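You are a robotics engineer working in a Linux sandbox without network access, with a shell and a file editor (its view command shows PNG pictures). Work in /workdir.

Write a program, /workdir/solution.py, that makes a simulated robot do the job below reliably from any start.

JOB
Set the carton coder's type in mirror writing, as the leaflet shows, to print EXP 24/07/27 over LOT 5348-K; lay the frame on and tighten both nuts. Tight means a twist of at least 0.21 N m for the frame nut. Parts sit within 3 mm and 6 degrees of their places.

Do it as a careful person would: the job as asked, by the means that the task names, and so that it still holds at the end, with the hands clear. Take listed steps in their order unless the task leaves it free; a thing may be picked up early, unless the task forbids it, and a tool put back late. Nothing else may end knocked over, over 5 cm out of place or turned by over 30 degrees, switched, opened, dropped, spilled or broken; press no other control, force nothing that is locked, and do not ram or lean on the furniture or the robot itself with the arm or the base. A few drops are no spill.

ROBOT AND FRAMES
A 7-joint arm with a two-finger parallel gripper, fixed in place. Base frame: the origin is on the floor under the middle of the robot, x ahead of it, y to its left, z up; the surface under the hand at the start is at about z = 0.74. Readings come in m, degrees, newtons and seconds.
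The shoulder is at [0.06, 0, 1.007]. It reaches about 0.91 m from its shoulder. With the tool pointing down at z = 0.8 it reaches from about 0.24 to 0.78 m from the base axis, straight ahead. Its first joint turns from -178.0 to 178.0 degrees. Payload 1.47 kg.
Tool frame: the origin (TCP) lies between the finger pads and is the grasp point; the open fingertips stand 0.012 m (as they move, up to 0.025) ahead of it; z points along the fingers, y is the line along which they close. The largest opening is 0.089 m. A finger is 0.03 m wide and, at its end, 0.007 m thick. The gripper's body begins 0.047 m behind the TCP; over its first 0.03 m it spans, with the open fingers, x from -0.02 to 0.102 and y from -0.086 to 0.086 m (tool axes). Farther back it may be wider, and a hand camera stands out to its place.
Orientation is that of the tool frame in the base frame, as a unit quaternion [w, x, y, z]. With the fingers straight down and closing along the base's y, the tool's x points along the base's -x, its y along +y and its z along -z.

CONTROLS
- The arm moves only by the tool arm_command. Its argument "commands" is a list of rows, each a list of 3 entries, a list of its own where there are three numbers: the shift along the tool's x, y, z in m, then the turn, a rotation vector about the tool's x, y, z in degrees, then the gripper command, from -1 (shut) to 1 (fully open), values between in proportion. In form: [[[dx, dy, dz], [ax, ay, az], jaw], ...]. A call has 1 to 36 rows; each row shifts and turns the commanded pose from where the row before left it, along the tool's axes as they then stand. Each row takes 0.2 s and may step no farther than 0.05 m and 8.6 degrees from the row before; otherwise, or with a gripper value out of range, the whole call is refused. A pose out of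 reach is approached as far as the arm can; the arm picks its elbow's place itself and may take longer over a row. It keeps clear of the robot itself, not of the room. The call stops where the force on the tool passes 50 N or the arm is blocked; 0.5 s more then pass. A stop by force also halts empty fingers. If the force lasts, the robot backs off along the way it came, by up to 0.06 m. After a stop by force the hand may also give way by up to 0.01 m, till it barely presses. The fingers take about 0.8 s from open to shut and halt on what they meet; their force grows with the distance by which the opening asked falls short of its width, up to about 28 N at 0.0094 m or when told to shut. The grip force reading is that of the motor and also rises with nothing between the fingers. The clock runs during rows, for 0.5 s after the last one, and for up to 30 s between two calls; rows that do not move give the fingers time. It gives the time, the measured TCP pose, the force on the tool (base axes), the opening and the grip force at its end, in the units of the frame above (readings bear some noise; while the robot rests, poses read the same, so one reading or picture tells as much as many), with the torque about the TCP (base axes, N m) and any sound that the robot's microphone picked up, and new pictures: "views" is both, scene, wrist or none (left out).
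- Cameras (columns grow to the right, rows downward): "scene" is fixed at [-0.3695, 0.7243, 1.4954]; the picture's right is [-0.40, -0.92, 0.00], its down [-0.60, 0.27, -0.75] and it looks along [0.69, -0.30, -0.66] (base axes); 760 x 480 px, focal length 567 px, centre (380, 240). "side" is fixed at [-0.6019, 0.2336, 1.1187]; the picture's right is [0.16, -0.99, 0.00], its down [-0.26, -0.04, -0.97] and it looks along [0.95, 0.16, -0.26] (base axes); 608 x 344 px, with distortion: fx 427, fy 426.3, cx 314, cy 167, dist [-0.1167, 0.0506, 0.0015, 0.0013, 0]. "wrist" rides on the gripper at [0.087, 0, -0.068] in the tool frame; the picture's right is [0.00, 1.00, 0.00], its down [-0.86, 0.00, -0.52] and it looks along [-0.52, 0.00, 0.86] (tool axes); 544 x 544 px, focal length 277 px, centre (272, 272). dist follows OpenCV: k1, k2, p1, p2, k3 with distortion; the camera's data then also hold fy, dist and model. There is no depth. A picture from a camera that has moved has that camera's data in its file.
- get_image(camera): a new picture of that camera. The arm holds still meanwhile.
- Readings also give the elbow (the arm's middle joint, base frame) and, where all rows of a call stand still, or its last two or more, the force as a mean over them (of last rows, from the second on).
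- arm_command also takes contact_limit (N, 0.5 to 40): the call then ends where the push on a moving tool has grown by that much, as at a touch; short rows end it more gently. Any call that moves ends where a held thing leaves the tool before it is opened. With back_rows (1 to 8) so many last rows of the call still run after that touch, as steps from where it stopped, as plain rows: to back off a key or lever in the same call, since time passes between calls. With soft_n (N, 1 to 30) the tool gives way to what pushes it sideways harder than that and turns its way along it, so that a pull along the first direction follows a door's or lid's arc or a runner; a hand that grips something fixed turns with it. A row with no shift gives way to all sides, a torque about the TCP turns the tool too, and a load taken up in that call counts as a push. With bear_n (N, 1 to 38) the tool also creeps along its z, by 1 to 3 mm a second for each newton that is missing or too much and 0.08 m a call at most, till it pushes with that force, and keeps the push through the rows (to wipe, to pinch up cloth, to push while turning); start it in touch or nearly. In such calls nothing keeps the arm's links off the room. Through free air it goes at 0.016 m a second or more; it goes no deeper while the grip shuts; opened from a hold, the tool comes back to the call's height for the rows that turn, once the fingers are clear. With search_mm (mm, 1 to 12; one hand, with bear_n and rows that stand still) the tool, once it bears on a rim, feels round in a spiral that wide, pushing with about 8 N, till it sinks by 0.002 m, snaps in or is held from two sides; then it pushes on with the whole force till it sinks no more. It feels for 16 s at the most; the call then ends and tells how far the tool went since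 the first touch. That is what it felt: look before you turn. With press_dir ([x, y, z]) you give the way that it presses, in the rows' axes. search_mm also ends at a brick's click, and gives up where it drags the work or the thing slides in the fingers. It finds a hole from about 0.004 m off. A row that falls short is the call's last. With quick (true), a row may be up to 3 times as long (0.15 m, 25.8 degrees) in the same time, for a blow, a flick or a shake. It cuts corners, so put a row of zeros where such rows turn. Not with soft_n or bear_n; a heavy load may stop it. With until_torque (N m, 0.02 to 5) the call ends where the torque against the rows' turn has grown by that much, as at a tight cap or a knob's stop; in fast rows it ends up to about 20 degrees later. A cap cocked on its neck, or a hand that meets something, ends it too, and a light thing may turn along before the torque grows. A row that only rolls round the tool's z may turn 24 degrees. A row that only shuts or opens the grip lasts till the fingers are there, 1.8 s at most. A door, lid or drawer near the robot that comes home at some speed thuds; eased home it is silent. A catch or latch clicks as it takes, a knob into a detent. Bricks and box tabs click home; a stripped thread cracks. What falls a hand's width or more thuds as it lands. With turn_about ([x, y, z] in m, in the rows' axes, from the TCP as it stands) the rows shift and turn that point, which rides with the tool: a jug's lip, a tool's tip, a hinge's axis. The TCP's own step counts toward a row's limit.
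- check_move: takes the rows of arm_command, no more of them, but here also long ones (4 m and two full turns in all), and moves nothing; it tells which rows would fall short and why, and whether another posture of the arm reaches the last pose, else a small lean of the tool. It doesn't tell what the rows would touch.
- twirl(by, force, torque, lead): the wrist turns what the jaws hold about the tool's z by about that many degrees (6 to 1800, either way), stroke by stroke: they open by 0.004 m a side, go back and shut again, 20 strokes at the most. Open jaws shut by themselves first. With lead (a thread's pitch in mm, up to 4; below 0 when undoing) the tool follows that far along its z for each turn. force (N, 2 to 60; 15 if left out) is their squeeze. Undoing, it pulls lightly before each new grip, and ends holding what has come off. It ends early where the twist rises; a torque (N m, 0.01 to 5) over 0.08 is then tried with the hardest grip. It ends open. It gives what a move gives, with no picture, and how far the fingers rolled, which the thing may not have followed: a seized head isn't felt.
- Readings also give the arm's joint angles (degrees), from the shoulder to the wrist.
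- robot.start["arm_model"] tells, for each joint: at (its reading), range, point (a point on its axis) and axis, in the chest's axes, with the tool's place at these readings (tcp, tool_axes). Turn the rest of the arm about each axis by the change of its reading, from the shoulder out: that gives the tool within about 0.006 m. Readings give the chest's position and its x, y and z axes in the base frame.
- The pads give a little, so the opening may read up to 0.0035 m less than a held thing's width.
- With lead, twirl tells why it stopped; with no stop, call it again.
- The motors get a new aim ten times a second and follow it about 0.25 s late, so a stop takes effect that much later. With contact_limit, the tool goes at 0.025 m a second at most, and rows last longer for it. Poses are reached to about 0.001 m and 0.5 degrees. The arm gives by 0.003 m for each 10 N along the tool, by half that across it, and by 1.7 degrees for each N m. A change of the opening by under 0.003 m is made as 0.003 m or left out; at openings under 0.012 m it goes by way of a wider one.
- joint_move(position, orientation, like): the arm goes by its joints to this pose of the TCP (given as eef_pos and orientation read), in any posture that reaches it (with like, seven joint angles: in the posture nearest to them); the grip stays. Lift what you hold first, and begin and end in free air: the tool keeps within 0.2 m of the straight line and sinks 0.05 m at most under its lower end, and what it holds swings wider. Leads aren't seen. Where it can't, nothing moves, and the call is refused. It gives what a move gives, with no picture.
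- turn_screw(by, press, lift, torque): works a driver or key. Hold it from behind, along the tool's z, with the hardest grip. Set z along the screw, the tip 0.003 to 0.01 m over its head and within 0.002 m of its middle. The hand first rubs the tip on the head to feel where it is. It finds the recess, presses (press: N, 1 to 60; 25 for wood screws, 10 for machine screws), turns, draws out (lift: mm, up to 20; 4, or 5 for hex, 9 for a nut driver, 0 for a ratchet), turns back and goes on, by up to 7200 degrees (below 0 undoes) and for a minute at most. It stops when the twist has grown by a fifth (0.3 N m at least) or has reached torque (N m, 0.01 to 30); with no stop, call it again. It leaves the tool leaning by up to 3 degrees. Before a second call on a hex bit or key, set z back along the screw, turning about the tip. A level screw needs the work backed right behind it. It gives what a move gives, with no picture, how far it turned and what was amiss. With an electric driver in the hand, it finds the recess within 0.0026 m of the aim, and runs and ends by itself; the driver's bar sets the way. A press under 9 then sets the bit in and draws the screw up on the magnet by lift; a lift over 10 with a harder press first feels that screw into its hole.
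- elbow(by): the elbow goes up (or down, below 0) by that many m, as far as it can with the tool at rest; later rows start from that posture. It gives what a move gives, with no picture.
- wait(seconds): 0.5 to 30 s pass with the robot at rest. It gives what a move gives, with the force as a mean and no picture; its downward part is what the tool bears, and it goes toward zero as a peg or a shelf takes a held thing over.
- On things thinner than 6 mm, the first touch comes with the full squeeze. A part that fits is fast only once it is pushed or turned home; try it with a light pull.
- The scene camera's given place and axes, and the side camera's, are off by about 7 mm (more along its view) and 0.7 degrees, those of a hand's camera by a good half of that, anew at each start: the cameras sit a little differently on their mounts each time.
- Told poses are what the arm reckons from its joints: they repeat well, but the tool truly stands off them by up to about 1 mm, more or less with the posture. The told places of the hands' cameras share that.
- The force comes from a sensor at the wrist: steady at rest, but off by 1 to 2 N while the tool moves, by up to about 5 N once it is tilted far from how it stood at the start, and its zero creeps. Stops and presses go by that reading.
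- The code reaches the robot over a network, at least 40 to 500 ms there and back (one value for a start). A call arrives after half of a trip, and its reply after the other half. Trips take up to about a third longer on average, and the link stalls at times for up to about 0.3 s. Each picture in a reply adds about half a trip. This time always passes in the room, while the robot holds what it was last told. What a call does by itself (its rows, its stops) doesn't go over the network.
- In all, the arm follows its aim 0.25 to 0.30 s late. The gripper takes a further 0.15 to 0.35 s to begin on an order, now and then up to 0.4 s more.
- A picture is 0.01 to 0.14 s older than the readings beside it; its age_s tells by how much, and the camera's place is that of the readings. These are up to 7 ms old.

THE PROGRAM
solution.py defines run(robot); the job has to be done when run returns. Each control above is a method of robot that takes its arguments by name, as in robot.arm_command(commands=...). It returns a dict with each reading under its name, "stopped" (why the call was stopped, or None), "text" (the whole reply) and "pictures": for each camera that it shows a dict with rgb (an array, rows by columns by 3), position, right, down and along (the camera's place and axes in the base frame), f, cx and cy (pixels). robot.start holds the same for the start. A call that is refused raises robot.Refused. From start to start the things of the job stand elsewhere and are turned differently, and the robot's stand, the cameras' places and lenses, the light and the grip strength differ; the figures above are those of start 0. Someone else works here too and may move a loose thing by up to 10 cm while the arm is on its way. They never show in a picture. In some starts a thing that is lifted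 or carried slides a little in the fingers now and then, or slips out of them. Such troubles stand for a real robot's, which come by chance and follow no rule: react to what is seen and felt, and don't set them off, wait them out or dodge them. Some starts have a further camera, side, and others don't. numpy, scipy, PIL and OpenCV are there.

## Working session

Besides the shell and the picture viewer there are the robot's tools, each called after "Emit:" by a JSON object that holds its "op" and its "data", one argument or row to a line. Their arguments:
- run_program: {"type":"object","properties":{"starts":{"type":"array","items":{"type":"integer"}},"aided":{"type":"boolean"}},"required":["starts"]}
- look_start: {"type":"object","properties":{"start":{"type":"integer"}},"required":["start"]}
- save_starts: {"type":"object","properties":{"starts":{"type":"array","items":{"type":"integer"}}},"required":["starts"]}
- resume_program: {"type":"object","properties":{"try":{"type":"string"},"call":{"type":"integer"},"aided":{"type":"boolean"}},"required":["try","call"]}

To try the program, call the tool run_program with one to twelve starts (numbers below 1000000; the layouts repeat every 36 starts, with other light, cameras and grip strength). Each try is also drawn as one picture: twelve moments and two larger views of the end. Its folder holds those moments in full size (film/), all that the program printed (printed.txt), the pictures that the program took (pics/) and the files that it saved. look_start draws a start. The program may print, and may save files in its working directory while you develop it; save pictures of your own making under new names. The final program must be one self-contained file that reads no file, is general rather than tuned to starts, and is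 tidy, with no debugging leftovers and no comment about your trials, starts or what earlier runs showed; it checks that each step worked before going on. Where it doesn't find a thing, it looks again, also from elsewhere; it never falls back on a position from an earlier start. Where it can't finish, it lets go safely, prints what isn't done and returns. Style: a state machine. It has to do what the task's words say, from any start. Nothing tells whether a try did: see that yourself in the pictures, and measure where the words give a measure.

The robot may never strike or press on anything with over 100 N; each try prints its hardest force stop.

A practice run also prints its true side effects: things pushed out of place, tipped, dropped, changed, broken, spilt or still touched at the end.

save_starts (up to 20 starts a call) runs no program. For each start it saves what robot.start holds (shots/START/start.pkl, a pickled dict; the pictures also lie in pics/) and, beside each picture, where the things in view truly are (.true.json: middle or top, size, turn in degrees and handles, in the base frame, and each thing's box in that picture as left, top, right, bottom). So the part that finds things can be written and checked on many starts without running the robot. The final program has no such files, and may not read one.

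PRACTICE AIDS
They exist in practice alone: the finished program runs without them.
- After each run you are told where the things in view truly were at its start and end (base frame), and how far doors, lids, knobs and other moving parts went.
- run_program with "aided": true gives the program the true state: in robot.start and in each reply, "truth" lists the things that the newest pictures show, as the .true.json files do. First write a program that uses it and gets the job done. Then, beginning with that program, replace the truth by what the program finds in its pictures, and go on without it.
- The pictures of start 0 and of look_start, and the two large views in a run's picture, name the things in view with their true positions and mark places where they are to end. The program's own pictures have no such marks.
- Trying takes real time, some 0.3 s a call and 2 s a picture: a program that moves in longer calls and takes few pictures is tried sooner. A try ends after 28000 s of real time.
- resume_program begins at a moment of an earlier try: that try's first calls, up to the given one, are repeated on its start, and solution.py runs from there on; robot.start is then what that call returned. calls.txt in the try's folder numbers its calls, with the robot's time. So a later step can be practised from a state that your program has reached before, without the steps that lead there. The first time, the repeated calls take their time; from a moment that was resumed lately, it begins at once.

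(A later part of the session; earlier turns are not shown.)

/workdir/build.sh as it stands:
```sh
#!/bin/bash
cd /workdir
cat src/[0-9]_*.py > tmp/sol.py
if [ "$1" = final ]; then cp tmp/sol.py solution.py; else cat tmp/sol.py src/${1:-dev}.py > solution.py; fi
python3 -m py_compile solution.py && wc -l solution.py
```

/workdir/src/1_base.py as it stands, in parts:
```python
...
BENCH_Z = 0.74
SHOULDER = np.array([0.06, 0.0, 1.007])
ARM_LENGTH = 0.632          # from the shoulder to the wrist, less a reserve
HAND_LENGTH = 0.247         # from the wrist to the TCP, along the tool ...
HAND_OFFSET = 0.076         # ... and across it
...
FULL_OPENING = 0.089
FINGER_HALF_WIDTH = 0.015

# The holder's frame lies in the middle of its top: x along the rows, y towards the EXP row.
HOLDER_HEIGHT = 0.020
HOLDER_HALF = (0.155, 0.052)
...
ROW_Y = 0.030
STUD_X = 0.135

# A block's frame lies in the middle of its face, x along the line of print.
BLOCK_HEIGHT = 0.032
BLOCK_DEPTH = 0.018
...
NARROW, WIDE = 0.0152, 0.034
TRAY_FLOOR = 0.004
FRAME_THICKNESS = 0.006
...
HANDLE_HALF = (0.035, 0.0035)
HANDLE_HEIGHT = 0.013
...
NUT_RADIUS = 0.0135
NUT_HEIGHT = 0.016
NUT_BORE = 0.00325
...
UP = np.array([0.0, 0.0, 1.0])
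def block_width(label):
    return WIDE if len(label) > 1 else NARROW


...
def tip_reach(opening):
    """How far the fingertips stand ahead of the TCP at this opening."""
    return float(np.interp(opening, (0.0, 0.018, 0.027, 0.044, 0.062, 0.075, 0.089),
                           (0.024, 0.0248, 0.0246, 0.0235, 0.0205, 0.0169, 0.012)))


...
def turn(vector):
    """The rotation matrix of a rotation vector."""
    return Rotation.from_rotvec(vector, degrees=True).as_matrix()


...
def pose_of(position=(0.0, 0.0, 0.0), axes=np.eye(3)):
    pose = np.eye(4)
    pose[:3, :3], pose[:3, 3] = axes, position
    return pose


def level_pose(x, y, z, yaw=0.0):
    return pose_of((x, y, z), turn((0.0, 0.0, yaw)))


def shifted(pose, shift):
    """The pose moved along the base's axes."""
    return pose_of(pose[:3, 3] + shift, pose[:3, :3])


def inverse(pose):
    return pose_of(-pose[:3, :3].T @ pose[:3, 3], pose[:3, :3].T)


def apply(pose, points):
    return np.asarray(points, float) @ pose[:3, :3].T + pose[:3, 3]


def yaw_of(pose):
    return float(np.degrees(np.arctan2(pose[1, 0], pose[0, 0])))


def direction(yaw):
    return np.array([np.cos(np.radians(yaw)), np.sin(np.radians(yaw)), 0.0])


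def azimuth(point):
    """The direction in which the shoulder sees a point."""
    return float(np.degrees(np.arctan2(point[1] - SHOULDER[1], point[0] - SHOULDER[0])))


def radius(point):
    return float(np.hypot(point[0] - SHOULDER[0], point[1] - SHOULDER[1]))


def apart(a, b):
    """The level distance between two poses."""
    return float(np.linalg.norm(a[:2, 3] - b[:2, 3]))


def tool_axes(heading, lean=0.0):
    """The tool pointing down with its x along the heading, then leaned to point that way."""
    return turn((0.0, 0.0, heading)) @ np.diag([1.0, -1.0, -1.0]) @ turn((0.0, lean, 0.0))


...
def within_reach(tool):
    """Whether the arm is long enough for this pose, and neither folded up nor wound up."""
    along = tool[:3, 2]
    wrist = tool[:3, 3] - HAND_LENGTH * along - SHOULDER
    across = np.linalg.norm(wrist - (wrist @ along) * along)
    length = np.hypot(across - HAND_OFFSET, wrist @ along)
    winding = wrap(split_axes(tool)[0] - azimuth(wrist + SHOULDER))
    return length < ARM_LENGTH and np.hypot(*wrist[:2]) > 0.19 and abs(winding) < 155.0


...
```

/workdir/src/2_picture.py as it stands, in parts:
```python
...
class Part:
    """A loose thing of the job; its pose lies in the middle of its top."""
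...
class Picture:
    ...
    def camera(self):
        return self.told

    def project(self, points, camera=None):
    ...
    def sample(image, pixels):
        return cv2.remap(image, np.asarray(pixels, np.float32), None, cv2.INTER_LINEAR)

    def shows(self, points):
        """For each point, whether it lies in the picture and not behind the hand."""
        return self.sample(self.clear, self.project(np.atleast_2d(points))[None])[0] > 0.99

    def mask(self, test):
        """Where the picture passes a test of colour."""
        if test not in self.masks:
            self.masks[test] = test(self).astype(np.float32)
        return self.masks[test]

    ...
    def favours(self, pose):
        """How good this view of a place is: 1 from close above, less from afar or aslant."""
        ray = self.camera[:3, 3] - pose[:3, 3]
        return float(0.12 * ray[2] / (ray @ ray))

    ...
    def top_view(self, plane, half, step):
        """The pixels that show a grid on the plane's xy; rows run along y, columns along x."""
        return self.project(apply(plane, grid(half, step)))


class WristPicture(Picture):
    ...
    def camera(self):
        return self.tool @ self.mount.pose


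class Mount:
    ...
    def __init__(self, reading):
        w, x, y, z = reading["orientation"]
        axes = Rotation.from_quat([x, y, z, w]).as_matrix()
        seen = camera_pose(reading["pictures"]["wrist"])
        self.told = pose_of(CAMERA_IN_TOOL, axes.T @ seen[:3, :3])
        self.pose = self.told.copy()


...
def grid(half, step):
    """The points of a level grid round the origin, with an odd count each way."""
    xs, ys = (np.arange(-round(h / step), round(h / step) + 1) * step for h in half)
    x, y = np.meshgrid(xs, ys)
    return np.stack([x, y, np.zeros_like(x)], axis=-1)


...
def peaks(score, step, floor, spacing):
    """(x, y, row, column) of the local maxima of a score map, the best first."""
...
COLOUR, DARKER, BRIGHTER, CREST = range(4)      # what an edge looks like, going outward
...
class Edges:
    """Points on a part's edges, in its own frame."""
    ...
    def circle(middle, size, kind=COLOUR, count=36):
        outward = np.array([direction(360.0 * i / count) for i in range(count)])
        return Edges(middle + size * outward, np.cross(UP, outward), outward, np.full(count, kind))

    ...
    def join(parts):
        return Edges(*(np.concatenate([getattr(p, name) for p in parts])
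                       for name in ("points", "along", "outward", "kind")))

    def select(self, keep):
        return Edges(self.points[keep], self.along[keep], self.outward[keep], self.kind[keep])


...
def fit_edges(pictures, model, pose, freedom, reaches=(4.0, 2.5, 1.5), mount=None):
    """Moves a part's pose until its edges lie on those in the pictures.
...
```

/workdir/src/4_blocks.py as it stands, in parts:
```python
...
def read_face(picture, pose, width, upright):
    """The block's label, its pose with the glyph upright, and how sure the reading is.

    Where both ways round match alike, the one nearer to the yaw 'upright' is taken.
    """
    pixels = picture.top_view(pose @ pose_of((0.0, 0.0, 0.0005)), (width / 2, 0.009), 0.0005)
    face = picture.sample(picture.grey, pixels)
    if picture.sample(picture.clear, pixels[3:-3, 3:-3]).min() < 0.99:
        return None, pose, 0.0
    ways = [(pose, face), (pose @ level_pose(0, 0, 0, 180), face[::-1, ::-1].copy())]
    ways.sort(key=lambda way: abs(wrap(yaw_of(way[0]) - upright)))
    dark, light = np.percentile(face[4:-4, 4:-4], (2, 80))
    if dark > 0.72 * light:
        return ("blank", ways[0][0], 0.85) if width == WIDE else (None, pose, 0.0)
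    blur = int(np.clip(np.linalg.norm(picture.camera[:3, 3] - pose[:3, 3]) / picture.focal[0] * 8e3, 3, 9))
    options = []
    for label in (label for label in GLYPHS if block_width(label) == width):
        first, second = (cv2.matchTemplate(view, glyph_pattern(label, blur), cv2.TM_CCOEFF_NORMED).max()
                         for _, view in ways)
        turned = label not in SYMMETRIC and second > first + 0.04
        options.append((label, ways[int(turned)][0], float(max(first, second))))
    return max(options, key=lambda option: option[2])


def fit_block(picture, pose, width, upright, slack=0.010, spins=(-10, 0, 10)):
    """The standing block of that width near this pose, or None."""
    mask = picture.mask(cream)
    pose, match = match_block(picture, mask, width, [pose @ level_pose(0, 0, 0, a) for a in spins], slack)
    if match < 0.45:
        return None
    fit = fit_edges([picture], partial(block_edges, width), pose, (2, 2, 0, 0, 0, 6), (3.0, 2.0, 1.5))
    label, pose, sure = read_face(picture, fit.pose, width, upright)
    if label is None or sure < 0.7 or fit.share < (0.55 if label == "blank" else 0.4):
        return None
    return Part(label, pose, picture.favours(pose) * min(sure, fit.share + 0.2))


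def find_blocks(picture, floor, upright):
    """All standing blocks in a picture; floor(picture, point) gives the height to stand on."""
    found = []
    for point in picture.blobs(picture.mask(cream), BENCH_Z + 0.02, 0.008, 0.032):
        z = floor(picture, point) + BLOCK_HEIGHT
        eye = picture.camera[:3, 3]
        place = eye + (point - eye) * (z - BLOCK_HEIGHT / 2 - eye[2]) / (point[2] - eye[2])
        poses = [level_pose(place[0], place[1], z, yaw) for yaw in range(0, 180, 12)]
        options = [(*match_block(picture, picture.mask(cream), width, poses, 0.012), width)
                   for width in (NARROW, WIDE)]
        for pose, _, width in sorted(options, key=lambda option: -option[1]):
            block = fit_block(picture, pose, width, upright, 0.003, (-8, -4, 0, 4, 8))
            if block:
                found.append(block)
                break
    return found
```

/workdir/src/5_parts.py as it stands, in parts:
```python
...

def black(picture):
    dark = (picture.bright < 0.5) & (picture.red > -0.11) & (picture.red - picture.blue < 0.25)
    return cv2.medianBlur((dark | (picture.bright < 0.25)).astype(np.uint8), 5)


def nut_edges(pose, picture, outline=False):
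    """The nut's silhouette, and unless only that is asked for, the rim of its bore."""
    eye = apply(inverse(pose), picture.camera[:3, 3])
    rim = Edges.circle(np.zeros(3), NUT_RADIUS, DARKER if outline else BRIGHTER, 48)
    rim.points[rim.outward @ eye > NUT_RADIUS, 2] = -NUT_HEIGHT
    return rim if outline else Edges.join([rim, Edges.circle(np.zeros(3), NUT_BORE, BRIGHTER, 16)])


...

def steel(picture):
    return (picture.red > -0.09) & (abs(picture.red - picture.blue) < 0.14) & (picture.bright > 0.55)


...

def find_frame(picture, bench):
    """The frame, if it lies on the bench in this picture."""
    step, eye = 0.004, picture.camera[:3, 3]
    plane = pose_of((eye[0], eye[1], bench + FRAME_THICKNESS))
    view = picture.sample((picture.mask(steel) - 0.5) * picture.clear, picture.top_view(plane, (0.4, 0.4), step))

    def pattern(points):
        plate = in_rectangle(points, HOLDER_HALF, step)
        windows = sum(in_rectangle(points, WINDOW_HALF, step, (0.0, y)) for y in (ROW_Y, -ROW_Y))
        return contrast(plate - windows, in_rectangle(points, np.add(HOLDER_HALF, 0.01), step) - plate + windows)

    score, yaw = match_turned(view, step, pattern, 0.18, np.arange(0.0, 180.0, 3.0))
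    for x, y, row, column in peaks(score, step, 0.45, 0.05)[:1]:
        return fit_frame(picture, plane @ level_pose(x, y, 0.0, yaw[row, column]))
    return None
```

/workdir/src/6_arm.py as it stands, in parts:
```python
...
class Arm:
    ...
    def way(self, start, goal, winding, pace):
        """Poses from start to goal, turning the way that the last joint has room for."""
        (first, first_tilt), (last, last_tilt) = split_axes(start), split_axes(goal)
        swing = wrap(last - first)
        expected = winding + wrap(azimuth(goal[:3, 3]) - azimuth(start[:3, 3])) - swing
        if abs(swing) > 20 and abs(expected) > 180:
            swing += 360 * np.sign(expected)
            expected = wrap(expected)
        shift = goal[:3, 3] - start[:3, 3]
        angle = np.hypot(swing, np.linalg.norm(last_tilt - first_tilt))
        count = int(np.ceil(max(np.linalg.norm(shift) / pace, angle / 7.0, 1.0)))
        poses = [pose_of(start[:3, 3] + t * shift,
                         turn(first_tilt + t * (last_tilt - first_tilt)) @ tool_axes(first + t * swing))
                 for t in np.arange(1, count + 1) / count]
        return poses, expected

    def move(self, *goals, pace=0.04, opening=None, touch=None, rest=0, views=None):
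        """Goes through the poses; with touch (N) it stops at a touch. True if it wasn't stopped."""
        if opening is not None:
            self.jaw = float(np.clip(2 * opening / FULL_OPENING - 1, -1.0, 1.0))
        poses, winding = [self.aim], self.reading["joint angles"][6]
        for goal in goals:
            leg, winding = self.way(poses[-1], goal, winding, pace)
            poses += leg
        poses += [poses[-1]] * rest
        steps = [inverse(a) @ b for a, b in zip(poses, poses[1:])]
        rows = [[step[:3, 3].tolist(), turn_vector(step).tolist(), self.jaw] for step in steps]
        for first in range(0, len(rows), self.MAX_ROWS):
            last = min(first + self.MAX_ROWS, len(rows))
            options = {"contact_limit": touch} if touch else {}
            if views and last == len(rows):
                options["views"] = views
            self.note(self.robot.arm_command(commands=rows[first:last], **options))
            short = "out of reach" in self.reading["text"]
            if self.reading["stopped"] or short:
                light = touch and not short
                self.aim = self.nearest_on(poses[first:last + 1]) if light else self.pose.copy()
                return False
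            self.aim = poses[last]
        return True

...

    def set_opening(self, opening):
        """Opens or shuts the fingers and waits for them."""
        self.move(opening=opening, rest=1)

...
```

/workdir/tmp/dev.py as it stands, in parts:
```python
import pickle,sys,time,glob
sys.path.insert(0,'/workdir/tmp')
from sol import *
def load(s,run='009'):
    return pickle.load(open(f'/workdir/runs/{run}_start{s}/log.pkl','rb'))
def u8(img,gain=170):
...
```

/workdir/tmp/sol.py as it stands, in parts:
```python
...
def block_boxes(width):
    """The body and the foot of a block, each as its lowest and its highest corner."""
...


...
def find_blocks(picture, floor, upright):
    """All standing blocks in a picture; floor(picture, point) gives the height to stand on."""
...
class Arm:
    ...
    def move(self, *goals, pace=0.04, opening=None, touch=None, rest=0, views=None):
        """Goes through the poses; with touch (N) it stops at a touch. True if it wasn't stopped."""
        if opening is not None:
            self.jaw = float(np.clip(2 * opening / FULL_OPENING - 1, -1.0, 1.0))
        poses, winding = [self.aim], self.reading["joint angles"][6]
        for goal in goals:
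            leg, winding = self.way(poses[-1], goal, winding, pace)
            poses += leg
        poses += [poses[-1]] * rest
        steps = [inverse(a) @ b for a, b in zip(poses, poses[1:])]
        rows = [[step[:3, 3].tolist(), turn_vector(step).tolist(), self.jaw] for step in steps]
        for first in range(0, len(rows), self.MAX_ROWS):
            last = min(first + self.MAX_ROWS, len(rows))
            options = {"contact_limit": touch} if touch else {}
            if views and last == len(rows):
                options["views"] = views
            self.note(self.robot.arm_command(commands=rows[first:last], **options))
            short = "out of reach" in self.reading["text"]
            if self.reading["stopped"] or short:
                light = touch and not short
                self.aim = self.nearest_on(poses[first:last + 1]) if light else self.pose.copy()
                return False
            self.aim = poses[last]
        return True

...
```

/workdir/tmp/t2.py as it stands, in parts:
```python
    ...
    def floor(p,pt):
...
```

View /workdir/tmp/m1.png

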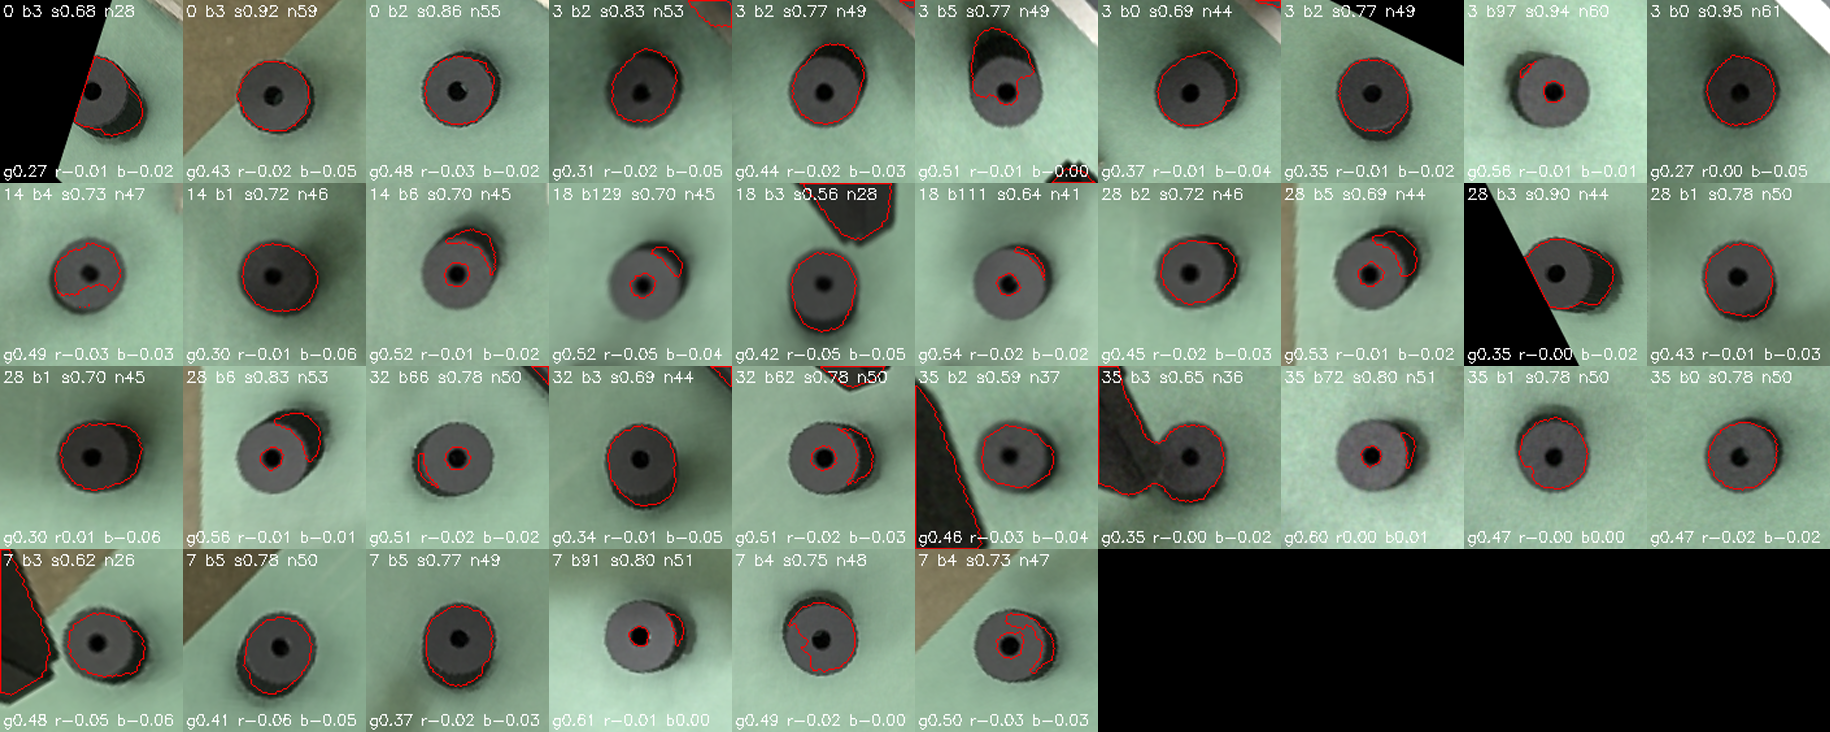

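```bash
cd /workdir && python3 - <<'E'
p='src/5_parts.py'; s=open(p).read()
i=s.index('def black('); j=s.index('def steel(')
s=s[:i]+'''def nut_edges(pose, picture):
    """The rim of the nut's top, its foot where that shows, and the rim of its bore."""
    eye = apply(inverse(pose), picture.camera[:3, 3])
    rim = Edges.circle(np.zeros(3), NUT_RADIUS, COLOUR, 48)
    rim.kind[rim.outward @ eye > NUT_RADIUS + 0.2 * eye[2]] = DARKER
    rim = rim.select(abs(rim.outward @ eye - NUT_RADIUS - 0.1 * eye[2]) > 0.1 * eye[2])
    return Edges.join([rim, Edges.circle(np.zeros(3), NUT_BORE, BRIGHTER, 16)])


def bores(picture, plane, extent):
    """The points of the plane where a black spot lies in the middle of an even, dark grey disc."""
    step = 0.001
    pixels = picture.top_view(plane, (extent, extent), step)
    size = np.linalg.norm(grid((0.011, 0.011), step), axis=-1)
    spot, disc = (np.float32(area / area.sum()) for area in (size < 0.0023, abs(size - 0.0083) < 0.0028))
    view = picture.sample(picture.grey, pixels)
    mean = cv2.filter2D(view, -1, disc) + 1e-3
    spread = np.sqrt(abs(cv2.filter2D(view ** 2, -1, disc) - mean ** 2))
    tinge = cv2.filter2D(picture.sample(abs(picture.red) + abs(picture.blue) + 1 - picture.clear, pixels), -1, disc)
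    score = 1 - (cv2.filter2D(view, -1, spot) + 2 * spread) / mean
    score[(mean < 0.12) | (mean > 0.85) | (tinge > 0.25)] = 0.0
    return [apply(plane, (x, y, 0.0)) for x, y, _, _ in peaks(score, step, 0.25, 0.008)]


def find_nuts(picture, floor, around=None):
    """The nuts that lie flat in a picture, or only those close around a point."""
    eye = picture.camera[:3, 3]
    plane = pose_of((eye[0], eye[1], BENCH_Z + NUT_HEIGHT) if around is None else around)
    found = []
    for point in bores(picture, plane, min(1.1 * (eye[2] - BENCH_Z), 0.3) if around is None else 0.03):
        z = floor(picture, point) + NUT_HEIGHT
        fit = fit_edges([picture], nut_edges, pose_of(along_ray(eye, point, z)), (3, 3, 0, 0, 0, 0), (3.0, 2.0))
        if fit.share > 0.6 and fit.count > 24:
            found.append(Part("nut", fit.pose, picture.favours(fit.pose) * fit.share))
    return found


'''+s[j:]
open(p,'w').write(s)
p='src/1_base.py'; s=open(p).read()
s=s.replace('''def tool_axes(''','''def along_ray(eye, point, z):
    """Where the ray from the eye through the point is at the height z."""
    return eye + (point - eye) * (z - eye[2]) / (point[2] - eye[2])


def tool_axes(''')
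open(p,'w').write(s)
p='src/4_blocks.py'; s=open(p).read()
s=s.replace('''        eye = picture.camera[:3, 3]
        place = eye + (point - eye) * (z - BLOCK_HEIGHT / 2 - eye[2]) / (point[2] - eye[2])
''','''        place = along_ray(picture.camera[:3, 3], point, z - BLOCK_HEIGHT / 2)
''')
s=s.replace('''        return ("blank", ways[0][0], 0.85) if width == WIDE else (None, pose, 0.0)
''','''        tinge = np.median(picture.sample(picture.red - picture.blue, pixels))
        return ("blank", ways[0][0], 0.85) if width == WIDE and tinge < 0.3 and light > 0.5 else (None, pose, 0.0)
''')
s=s.replace('''    if label is None or sure < 0.7 or fit.share < (0.55 if label == "blank" else 0.4):
        return None
''','''    if label is None or sure < 0.72 or fit.share < (0.6 if label == "blank" else 0.45):
        return None
''')
open(p,'w').write(s)
E
./build.sh collect; cd tmp; (python3 t2.py 0 3 14 18 > o1.txt 2>&1 & python3 t2.py 28 32 35 7 > o2.txt 2>&1; wait; cat o1.txt o2.txt | grep -v frame)
```

```text
994 solution.py
== 0 t 25 EXP:3 2:2 4:3 /:4 0:2 7:2 /:1 2:3 7:2 LOT:6 5:3 3:3 4:3 8:1 -:2 K:2 A:3 6:4
  bad []
   blank 3 [ -42. -151.   12.] sd [0.1 0.1 0. ] r 0.43 trust 0.44 [0, 2, 14] [80.7 81.8 81.3]
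   nut 1 [-292. -191.   -4.] sd [0. 0. 0.] r 0.54 trust 0.45 [5] 
   nut 1 [ -99. -139.   -4.] sd [0. 0. 0.] r 0.46 trust 0.41 [14] 
== 3 t 24 EXP:4 2:3 4:2 /:3 0:2 7:1 /:3 2:3 7:2 LOT:4 5:4 3:4 4:1 8:2 -:1 K:4 A:4 6:2
  bad []
   blank 6 [  50. -110.   12.] sd [0.1 0.3 0. ] r 0.30 trust 0.68 [0, 1, 2, 13, 14, 16] [84.8 85.1 84.5 86.6 85.1 85.7]
   nut 10 [-35. -99.  -4.] sd [0.3 0.2 0. ] r 0.34 trust 0.48 [0, 1, 2, 3, 4, 5, 9, 13, 14, 16] 
   nut 2 [416. 120.  -4.] sd [0.4 0.  0. ] r 0.60 trust 0.43 [10, 11] 
== 14 t 22 EXP:2 2:2 4:0 /:3 0:4 7:1 /:3 2:3 7:1 LOT:3 5:4 3:3 4:1 8:3 -:2 K:2 A:3 6:2
  bad []
   blank 3 [ 117. -172.   12.] sd [0.2 0.3 0. ] r 0.22 trust 0.24 [0, 13, 14] [21.7 23.3 22.9]
   nut 3 [-410.  -19.   -4.] sd [0.4 0.2 0. ] r 0.68 trust 0.40 [6, 7, 8] 
   nut 4 [ 311. -162.   -4.] sd [0.5 0.4 0. ] r 0.27 trust 0.36 [10, 11, 12, 13] 
== 18 t 19 EXP:3 2:1 4:2 /:2 0:4 7:1 /:2 2:1 7:2 LOT:5 5:4 3:5 4:1 8:1 -:1 K:2 A:2 6:2
  bad []
   blank 4 [ 140. -114.   12.] sd [0.5 0.5 0. ] r 0.27 trust 0.33 [0, 10, 13, 14] [38.  39.6 39.4 39.2]
   nut 4 [-117. -122.   -4.] sd [0.3 0.5 0. ] r 0.35 trust 0.41 [0, 1, 5, 14] 
   nut 4 [ 201. -180.   -4.] sd [0.3 0.5 0. ] r 0.22 trust 0.30 [0, 10, 12, 13] 
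== 28 t 25 EXP:2 2:1 4:2 /:3 0:5 7:1 /:3 2:1 7:2 LOT:2 5:4 3:4 4:1 8:1 -:2 K:1 A:3 6:1
  bad []
   blank 4 [ 128. -118.   12.] sd [0.6 0.6 0. ] r 0.28 trust 0.31 [0, 10, 13, 14] [-64.4 -63.3 -64.1 -64.4]
   nut 5 [ -55. -152.   -4.] sd [0.2 0.1 0. ] r 0.26 trust 0.35 [0, 1, 2, 4, 14] 
   nut 6 [-179. -164.   -4.] sd [0.3 0.6 0. ] r 0.33 trust 0.42 [0, 1, 5, 8, 14, 19] 
== 32 t 26 EXP:2 2:2 4:1 /:3 0:2 7:1 /:3 2:2 7:2 LOT:3 5:4 3:3 4:2 8:1 -:2 K:1 A:2 6:3
  bad []
   blank 6 [  39. -134.   12.] sd [0.3 0.4 0. ] r 0.42 trust 0.46 [0, 1, 4, 13, 14, 18] [40.6 41.2 41.6 41.7 42.8 41.6]
   nut 4 [-384.  -32.   -4.] sd [0.2 0.2 0. ] r 0.65 trust 0.44 [6, 7, 8, 15] 
   nut 3 [ 191. -141.   -4.] sd [0.5 0.2 0. ] r 0.45 trust 0.35 [10, 13, 14] 
== 35 t 24 EXP:3 2:1 4:2 /:3 0:4 7:2 /:3 2:2 7:2 LOT:2 5:3 3:3 4:3 8:3 -:2 K:2 A:3 6:4
  bad []
   blank 4 [ -24. -126.   12.] sd [0.4 0.3 0. ] r 0.45 trust 0.44 [0, 2, 4, 14] [-41.7 -41.5 -41.4 -40.3]
   nut 2 [-103. -138.   -4.] sd [0.5 0.1 0. ] r 0.47 trust 0.42 [0, 14] 
   nut 3 [379.  -8.  -4.] sd [0.3 0.4 0. ] r 0.61 trust 0.43 [10, 11, 12] 
== 7 t 21 EXP:5 2:1 4:1 /:3 0:4 7:1 /:3 2:3 7:2 LOT:2 5:4 3:3 4:1 8:2 -:1 K:2 A:3 6:2
  bad []
   blank 3 [-87. -91.  12.] sd [0.6 0.2 0. ] r 0.41 trust 0.49 [0, 4, 14] [-11.2 -10.5 -10.8]
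   nut 3 [ -99. -173.   -4.] sd [0.7 0.6 0. ] r 0.35 trust 0.39 [0, 5, 14] 
   nut 3 [398. -22.  -4.] sd [0.6 0.5 0. ] r 0.52 trust 0.43 [10, 11, 12] 
```

```bash
cd /workdir && python3 - <<'E'
import pickle,numpy as np
s=pickle.load(open('shots/0/start.pkl','rb'))
m=s['arm_model']
for k,v in m.items():
    if isinstance(v,list) and isinstance(v[0],dict):
        for j in v: print(j)
    else: print(k,v)
E
```

```text
at [63.3, -5.87, 1.21, 103.06, 0.12, 82.81, -115.51]
range [[-175.0, 175.0], [-116.0, 118.0], [-175.0, 175.0], [-3.0, 181.0], [-175.0, 175.0], [-95.0, 178.0], [-175.0, 175.0]]
point [[0.06, 0.0, 0.0], [0.06, 0.0, 0.0], [0.0465, -0.0268, 0.2915], [0.069, 0.0204, 0.2968], [0.2194, 0.3359, 0.3309], [0.2194, 0.3359, 0.3309], [0.2521, 0.4044, 0.2338]]
axis [[0.0, 0.0, 1.0], [-0.8934, 0.4494, 0.0], [-0.046, -0.0914, 0.9948], [-0.9026, 0.4305, -0.0022], [0.4273, 0.8954, -0.1252], [-0.9025, 0.4307, -0.0002], [0.0001, -0.0001, -1.0]]
slides [False, False, False, False, False, False, False]
tcp [0.2522, 0.4044, 0.0841]
tool_axes [[-1.0, 0.0, -0.0001], [0.0, 1.0, -0.0001], [0.0001, -0.0001, -1.0]]
```

```bash
cd /workdir
python3 - <<'E'
import sys; sys.path.insert(0,'tmp')
from dev import *
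for s in (7,28,0):
    L=load(s)
    for t,r in L[1:]:
        if t=='hover' or s==28:
            w,x,y,z=r['orientation']; P=pose_of(r['eef_pos'],Rotation.from_quat([x,y,z,w]).as_matrix())
            along=P[:3,2]; wrist=P[:3,3]-HAND_LENGTH*along-SHOULDER; across=np.linalg.norm(wrist-(wrist@along)*along)
            print(s,t,r['eef_pos'],'len %.3f'%np.hypot(across-HAND_OFFSET,wrist@along),r['joint angles'],r['text'][:r['text'].index('clock')][:200].strip())
E
```

```text
7 hover [0.2218, 0.3107, 0.8275] len 0.283 [10.6, -13.6, 53.6, 151.6, 18.1, 37.9, 101.2] 
7 hover [0.4534, 0.141, 0.8312] len 0.350 [21.5, 3.1, -1.8, 138.2, 0.2, 39.0, -116.1] 
7 hover [0.1407, 0.6333, 0.8318] len 0.567 [65.5, 43.4, 24.1, 80.7, -19.0, 60.0, -43.3] 
7 hover [0.1862, 0.6823, 0.8314] len 0.622 [68.3, 57.3, 22.4, 55.5, -20.0, 70.5, -48.8] 
7 hover [0.4177, 0.1758, 0.8315] len 0.331 [19.5, -0.3, 6.6, 142.3, 0.4, 38.2, -110.1] 
28 over [0.4028, 0.066, 0.9966] len 0.338 [29.3, -30.4, -15.7, 140.6, -9.2, 63.7, 7.9] 
28 cal [0.3957, 0.0587, 0.868] len 0.265 [27.7, -20.5, -18.6, 155.5, -9.9, 39.8, 7.1] 
28 cal [0.4459, 0.0684, 0.8605] len 0.331 [16.2, -5.5, -6.1, 142.2, -1.1, 43.1, 101.4] 
28 cal [0.446, 0.0682, 0.8595] len 0.331 [19.8, -5.4, -9.8, 142.3, -1.2, 42.9, 11.3] 
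28 cal [0.4459, 0.0682, 0.8594] len 0.331 [23.5, -5.4, -13.6, 142.2, -1.6, 43.1, -78.3] 
28 survey [0.2676, 0.2791, 0.9175] len 0.291 [40.0, -24.9, 13.1, 150.3, 7.3, 48.9, -5.8] 
28 survey [0.3417, 0.505, 0.8926] len 0.404 [43.1, 12.7, 17.2, 126.1, -11.0, 14.8, 8.3] 
28 survey [0.4997, 0.5065, 0.8922] len 0.493 [39.1, 27.6, 10.5, 104.1, -11.8, 21.1, 8.2] 
28 survey [0.4679, 0.3222, 0.8975] len 0.369 [26.9, 3.1, 11.3, 134.1, -1.3, 21.1, 1.1] 
28 survey [0.5347, 0.0623, 0.9019] len 0.348 [10.6, -3.4, -3.2, 138.7, -0.5, 27.0, 0.3] 
28 survey [0.4489, -0.1861, 0.906] len 0.325 [-7.9, -11.3, -17.7, 143.5, -6.0, 34.2, 4.3] 
28 survey [0.4669, -0.3685, 0.8944] len 0.386 [-17.1, 8.4, -24.6, 130.3, 9.3, 17.6, -6.9] 
28 survey [0.2942, -0.2946, 0.9136] len 0.301 [-21.4, -22.7, -29.7, 148.1, -16.2, 44.6, 12.3] 
28 survey [0.3331, -0.1521, 0.9247] len 0.287 [-9.8, -30.2, -18.3, 150.9, -10.5, 58.3, 9.0] 
28 survey [0.3601, 0.0884, 0.9251] len 0.289 [16.3, -28.6, 0.0, 150.9, 0.1, 57.7, 0.3] 
28 hover [0.3839, 0.3485, 0.8321] len 0.406 [36.2, 12.4, 11.1, 126.0, -3.7, 41.7, -50.0] 
28 hover [0.5812, -0.2465, 0.8316] len 0.506 [-7.1, 30.7, -21.2, 100.4, 13.8, 51.4, -122.3] 
28 hover [0.5238, 0.3223, 0.8323] len 0.494 [36.3, 26.8, -1.8, 104.1, 1.1, 49.0, -65.9] 
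28 hover [0.2684, -0.0625, 0.8285] len 0.157 [-12.6, -42.1, -5.5, 176.5, -5.4, 45.6, 140.3] 
28 hover [0.3936, 0.2988, 0.8319] len 0.379 [59.5, 8.2, -17.7, 131.9, 3.7, 40.4, -60.6] 
0 hover [0.6258, 0.2775, 0.8324] len 0.559 [25.7, 39.0, 0.5, 84.1, -0.4, 56.9, -115.7] 
0 hover [0.1674, 0.6483, 0.8317] len 0.585 [73.6, 45.4, 10.5, 74.0, -8.7, 61.3, -35.8] 
0 hover [0.6258, 0.3606, 0.8322] len 0.599 [29.2, 48.4, 5.4, 68.3, -4.8, 63.4, -107.1] 
0 hover [0.6658, 0.3293, 0.8324] len 0.617 [26.9, 53.7, 3.1, 58.9, -3.0, 67.5, -112.2] 
0 hover [0.2532, 0.7603, 0.8315] len 0.619 [94.3, 62.9, -24.9, 57.5, -9.5, 41.0, 61.3] 
```

```bash
cd /workdir && python3 - <<'E'
p='src/1_base.py'; s=open(p).read()
s=s.replace('''ARM_LENGTH = 0.632          # from the shoulder to the wrist, less a reserve''','''ARM_LENGTH = (0.155, 0.622)  # from the shoulder to the wrist, folded and stretched, less a reserve''')
s=s.replace('''    return length < ARM_LENGTH and np.hypot(*wrist[:2]) > 0.19 and abs(winding) < 155.0''','''    return ARM_LENGTH[0] < length < ARM_LENGTH[1] and np.hypot(*wrist[:2]) > 0.2 and abs(winding) < 150.0''')
s=s.replace("STUD_X = 0.135\n","STUD_X = 0.135\nSTUD_HEIGHT = 0.017\n")
open(p,'w').write(s)
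p='src/6_arm.py'; s=open(p).read()
s=s.replace('''        poses = [pose_of(start[:3, 3] + t * shift,
                         turn(first_tilt + t * (last_tilt - first_tilt)) @ tool_axes(first + t * swing))
                 for t in np.arange(1, count + 1) / count]
        return poses, expected
''','''        keep_off = min(radius(start[:3, 3]), radius(goal[:3, 3]), 0.3)
        poses = []
        for t in np.arange(1, count + 1) / count:
            place = start[:3, 3] + t * shift
            place += direction(azimuth(place)) * max(keep_off - radius(place), 0.0)
            poses.append(pose_of(place, turn(first_tilt + t * (last_tilt - first_tilt)) @ tool_axes(first + t * swing)))
        return poses, expected
''')
s=s.replace('pace=0.04,','pace=0.036,')
s=s.replace('''    def set_opening(''','''    def route(self, goal, height):
        """The poses that lead to the goal by way of this height."""
        height = max(height, goal[2, 3])
        rise = [shifted(self.aim, UP * (height - self.aim[2, 3]))] if self.aim[2, 3] < height - 0.005 else []
        over = [shifted(goal, UP * (height - goal[2, 3]))] if goal[2, 3] < height - 0.005 else []
        return rise + over + [goal]

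    def raise_by(self, rise, **options):
        return self.move(shifted(self.aim, UP * rise), **options)

    def set_opening(''')
open(p,'w').write(s)
E
cat > src/7_bench.py <<'E'


# --------------------------------------------------------------------------------------------
# What is known of the bench, and how to take hold of a part

def part_boxes(label):
    """Boxes that enclose a part, in its own frame."""
    if label == "nut":
        long, short = 0.92 * NUT_RADIUS, 0.55 * NUT_RADIUS
        return [((-x, -y, -NUT_HEIGHT), (x, y, 0.0)) for x, y in ((long, short), (short, long))]
    if label == "frame":
        return [((-HOLDER_HALF[0], -HOLDER_HALF[1], -FRAME_THICKNESS), (*HOLDER_HALF, 0.0)),
                ((-HANDLE_HALF[0], -HANDLE_HALF[1], 0.0), (*HANDLE_HALF, HANDLE_HEIGHT))]
    if label == "holder":
        return [((-0.162, -0.060, -HOLDER_HEIGHT), (0.162, 0.060, 0.0))] + [
            ((x - 0.003, -0.003, 0.0), (x + 0.003, 0.003, STUD_HEIGHT)) for x in (-STUD_X, STUD_X)]
    return block_boxes(block_width(label))


@cache
def part_points(label):
    """Points that fill a part, some 4 mm apart."""
    return np.vstack([np.stack(np.meshgrid(*(np.linspace(a, b, int(np.ceil((b - a) / 0.004)) + 1)
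                                             for a, b in zip(low, high))), axis=-1).reshape(-1, 3)
                      for low, high in part_boxes(label)])


def clearance(tool, opening, points):
    """How far the open hand, and the room between its fingers, keeps from the points."""
    half, tip = opening / 2, tip_reach(opening)
    boxes = (((-0.015, -half - 0.009, tip - 0.022), (0.015, half + 0.009, tip)),
             ((-0.017, -half - 0.018, tip - 0.045), (0.017, half + 0.018, tip - 0.022)),
             ((-0.022, -half - 0.034, -0.05), (0.022, half + 0.034, tip - 0.045)),
             ((-0.03, -0.086, -0.15), (0.11, 0.086, -0.047)))
    local = apply(inverse(tool), points)
    return min(np.linalg.norm(np.maximum(np.maximum(low - local, local - high), 0.0), axis=1).min(initial=1.0)
               for low, high in boxes)


@dataclass
class Grip:
    hold: np.ndarray    # the tool's pose in the part's frame
    opening: float      # on the way in
    width: float        # of the part between the fingers
    direct: bool        # whether the part can go to its place in this grip


def grip_at(tip, heading, lean, opening, width, direct):
    """The grip that has the middle of the fingertips at a point of the part."""
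    axes = tool_axes(heading, lean)
    return Grip(pose_of(np.asarray(tip) - tip_reach(width) * axes[:, 2], axes), opening, width, direct)


def block_grips(width):
    """Plumb grips that leave room for the neighbour on the right come first."""
    offset = -0.006 if width == NARROW else 0.0
    grips = [grip_at((offset, 0.0, -depth), heading, 0.0, opening, BLOCK_DEPTH, True)
             for heading in (180.0, 0.0) for depth, opening in ((0.0168, 0.038), (0.011, 0.030))]
    for lean in (0.0, 12.0, -12.0, 24.0, -24.0, 34.0, -34.0, 44.0):
        slope = np.sin(np.radians(lean))
        for depth, room in ((0.0168, 0.018), (0.011, 0.011)):
            for heading in (90.0, -90.0, 180.0, 0.0):
                across = BLOCK_DEPTH if heading % 180 == 0 else width
                tip = 0.01 * slope * direction(heading) - UP * min(depth, 0.0225 - FINGER_HALF_WIDTH * abs(slope))
                grips.append(grip_at(tip, heading, lean, across + room, across, False))
    return grips


def nut_grips(bearing):
    grips = []
    for lean, depth in ((0.0, 0.013), (0.0, 0.008), (12.0, 0.013), (-12.0, 0.013), (24.0, 0.013),
                        (-24.0, 0.013), (34.0, 0.013)):
        slope = np.sin(np.radians(lean))
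        for heading in bearing + np.array(sorted(range(-140, 141, 20), key=abs)):
            tip = 0.014 * slope * direction(heading) - UP * (depth - FINGER_HALF_WIDTH * abs(slope))
            grips.append(grip_at(tip, heading, lean, 0.042, 2 * NUT_RADIUS, lean == 0.0))
    return grips


def frame_grips():
    """The handle is taken by its ends, where the fingers fit between the two rows of type."""
    grips = []
    for lean in (0.0, 10.0, 20.0, 28.0):
        slope = np.sin(np.radians(lean))
        tip = (0.0, 0.012 * slope, 0.002 + FINGER_HALF_WIDTH * slope)
        grips.append(grip_at(tip, 90.0, lean, 0.086, 2 * HANDLE_HALF[0], True))
    return grips


class Bench:
    """The holder, the loose parts where they were last seen, and where the bench is bare."""

    def __init__(self, holder):
        self.holder = holder
        self.loose = []
        self.fitted = []
        self.cells = apply(holder, grid((0.66, 0.36), 0.003) - UP * HOLDER_HEIGHT)
        self.bare = np.zeros(self.cells.shape[:2], bool)

    @property
    def deck(self):
        """The pose of the holder's top or, once it is on, of the frame's."""
        return next((part.pose for part in self.fitted if part.label == "frame"), self.holder)

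    def floor(self, picture, point):
        """The height of what a part at this point stands on."""
        for plate in [self.deck] + [part.pose for part in self.loose if part.label == "frame"]:
            if (abs(apply(inverse(plate), point)[:2]) < HOLDER_HALF).all():
                return plate[2, 3]
        foot = along_ray(picture.camera[:3, 3], point, BENCH_Z + 0.015) * (1.0, 1.0, 0.0) + UP * BENCH_Z
        ring = picture.project(Edges.circle(foot, 0.024).points)[None]
        return BENCH_Z + (0.0 if picture.sample(picture.mask(green), ring).mean() > 0.25 else TRAY_FLOOR)

    def note(self, picture):
        """Takes in all that a picture shows."""
        self.bare |= picture.sample(picture.mask(green) * picture.clear, picture.project(self.cells)) > 0.9
        seen = find_blocks(picture, self.floor, yaw_of(self.holder)) + find_nuts(picture, self.floor)
        if self.deck is self.holder:
            seen.append(find_frame(picture, yaw_of(self.holder)))
        for part in filter(None, seen):
            if any(apart(part.pose, other.pose) < 0.02 and other.label != "frame" for other in self.fitted):
                continue
            same = [other for other in self.loose if apart(part.pose, other.pose) < 0.014
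                    or other.label == part.label == "frame"]
            if all(part.trust > other.trust for other in same):
                self.loose = [other for other in self.loose if other not in same] + [part]

    def obstacles(self, around, but=None):
        """Points of all that stands near a pose, but for one part."""
        things = [Part("holder", self.holder, 1.0)] + self.fitted + [p for p in self.loose if p is not but]
        points = np.vstack([apply(thing.pose, part_points(thing.label)) for thing in things])
        if but and abs(but.pose[2, 3] + np.min(part_boxes(but.label), axis=(0, 1))[2] - BENCH_Z) < 0.002:
            clutter = self.cells[~self.bare] + UP * 0.010
            own = apply(inverse(but.pose), clutter)[:, :2]
            size = np.max(part_boxes(but.label), axis=(0, 1))[:2]
            points = np.vstack([points, clutter[(abs(own) > size + 0.009).any(axis=1)]])
        return points[np.linalg.norm(points[:, :2] - around[:2, 3], axis=1) < 0.15]

    def best_of(self, options, but=None):
        """Of (tool, opening, result) options the first that is in reach with room to spare, else the roomiest."""
        options = [option for option in options
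                   if within_reach(option[0]) and within_reach(shifted(option[0], UP * HOVER))]
        best, most = None, 0.0
        for tool, opening, result in options:
            room = clearance(tool, opening, self.obstacles(tool, but))
            if room > 0.0035:
                return result
            if room > most:
                best, most = result, room
        return best

    def grip_for(self, part):
        if part.label == "nut":
            grips = nut_grips(azimuth(part.pose[:3, 3]) - yaw_of(part.pose))
        elif part.label == "frame":
            grips = frame_grips()
        else:
            grips = block_grips(block_width(part.label))
        return self.best_of([(part.pose @ grip.hold, grip.opening, grip) for grip in grips], but=part)

    def resting_place(self, label, grip):
        """Where on an end of the holder a part in this grip can be stood, to be taken anew."""
        height = -np.min(part_boxes(label), axis=(0, 1))[2]
        places = [self.deck @ level_pose(x, y, height, yaw) for yaw in (0, 180, 90, -90, 45, -45, 135, -135)
                  for y in (-0.033, 0.033) for x in (-0.117, 0.117)]
        places = [place for place in places if all(apart(place, part.pose) > 0.04 for part in self.loose)]
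        return self.best_of([(place @ grip.hold, grip.width + 0.012, place) for place in places])
E
python3 - <<'E'
p='/workdir/src/5_parts.py'; s=open(p).read()
s=s.replace('''def find_frame(picture, bench):
    """The frame, if it lies on the bench in this picture."""''','''def find_frame(picture, upright):
    """The frame, if it lies on the bench in this picture, with its yaw near to 'upright'."""''')
s=s.replace("bench + FRAME_THICKNESS","BENCH_Z + FRAME_THICKNESS").replace("np.arange(0.0, 180.0, 3.0)","upright + np.arange(-90.0, 90.0, 3.0)")
open(p,'w').write(s)
p='/workdir/src/1_base.py'; s=open(p).read()
s=s.replace("FINGER_HALF_WIDTH = 0.015\n","FINGER_HALF_WIDTH = 0.015\nHOVER = 0.05                 # how far over a grip the hand stops to look\nTRAVEL_Z = 0.85              # the TCP's height between places\n")
open(p,'w').write(s)
E
```

```text
(no output)
```

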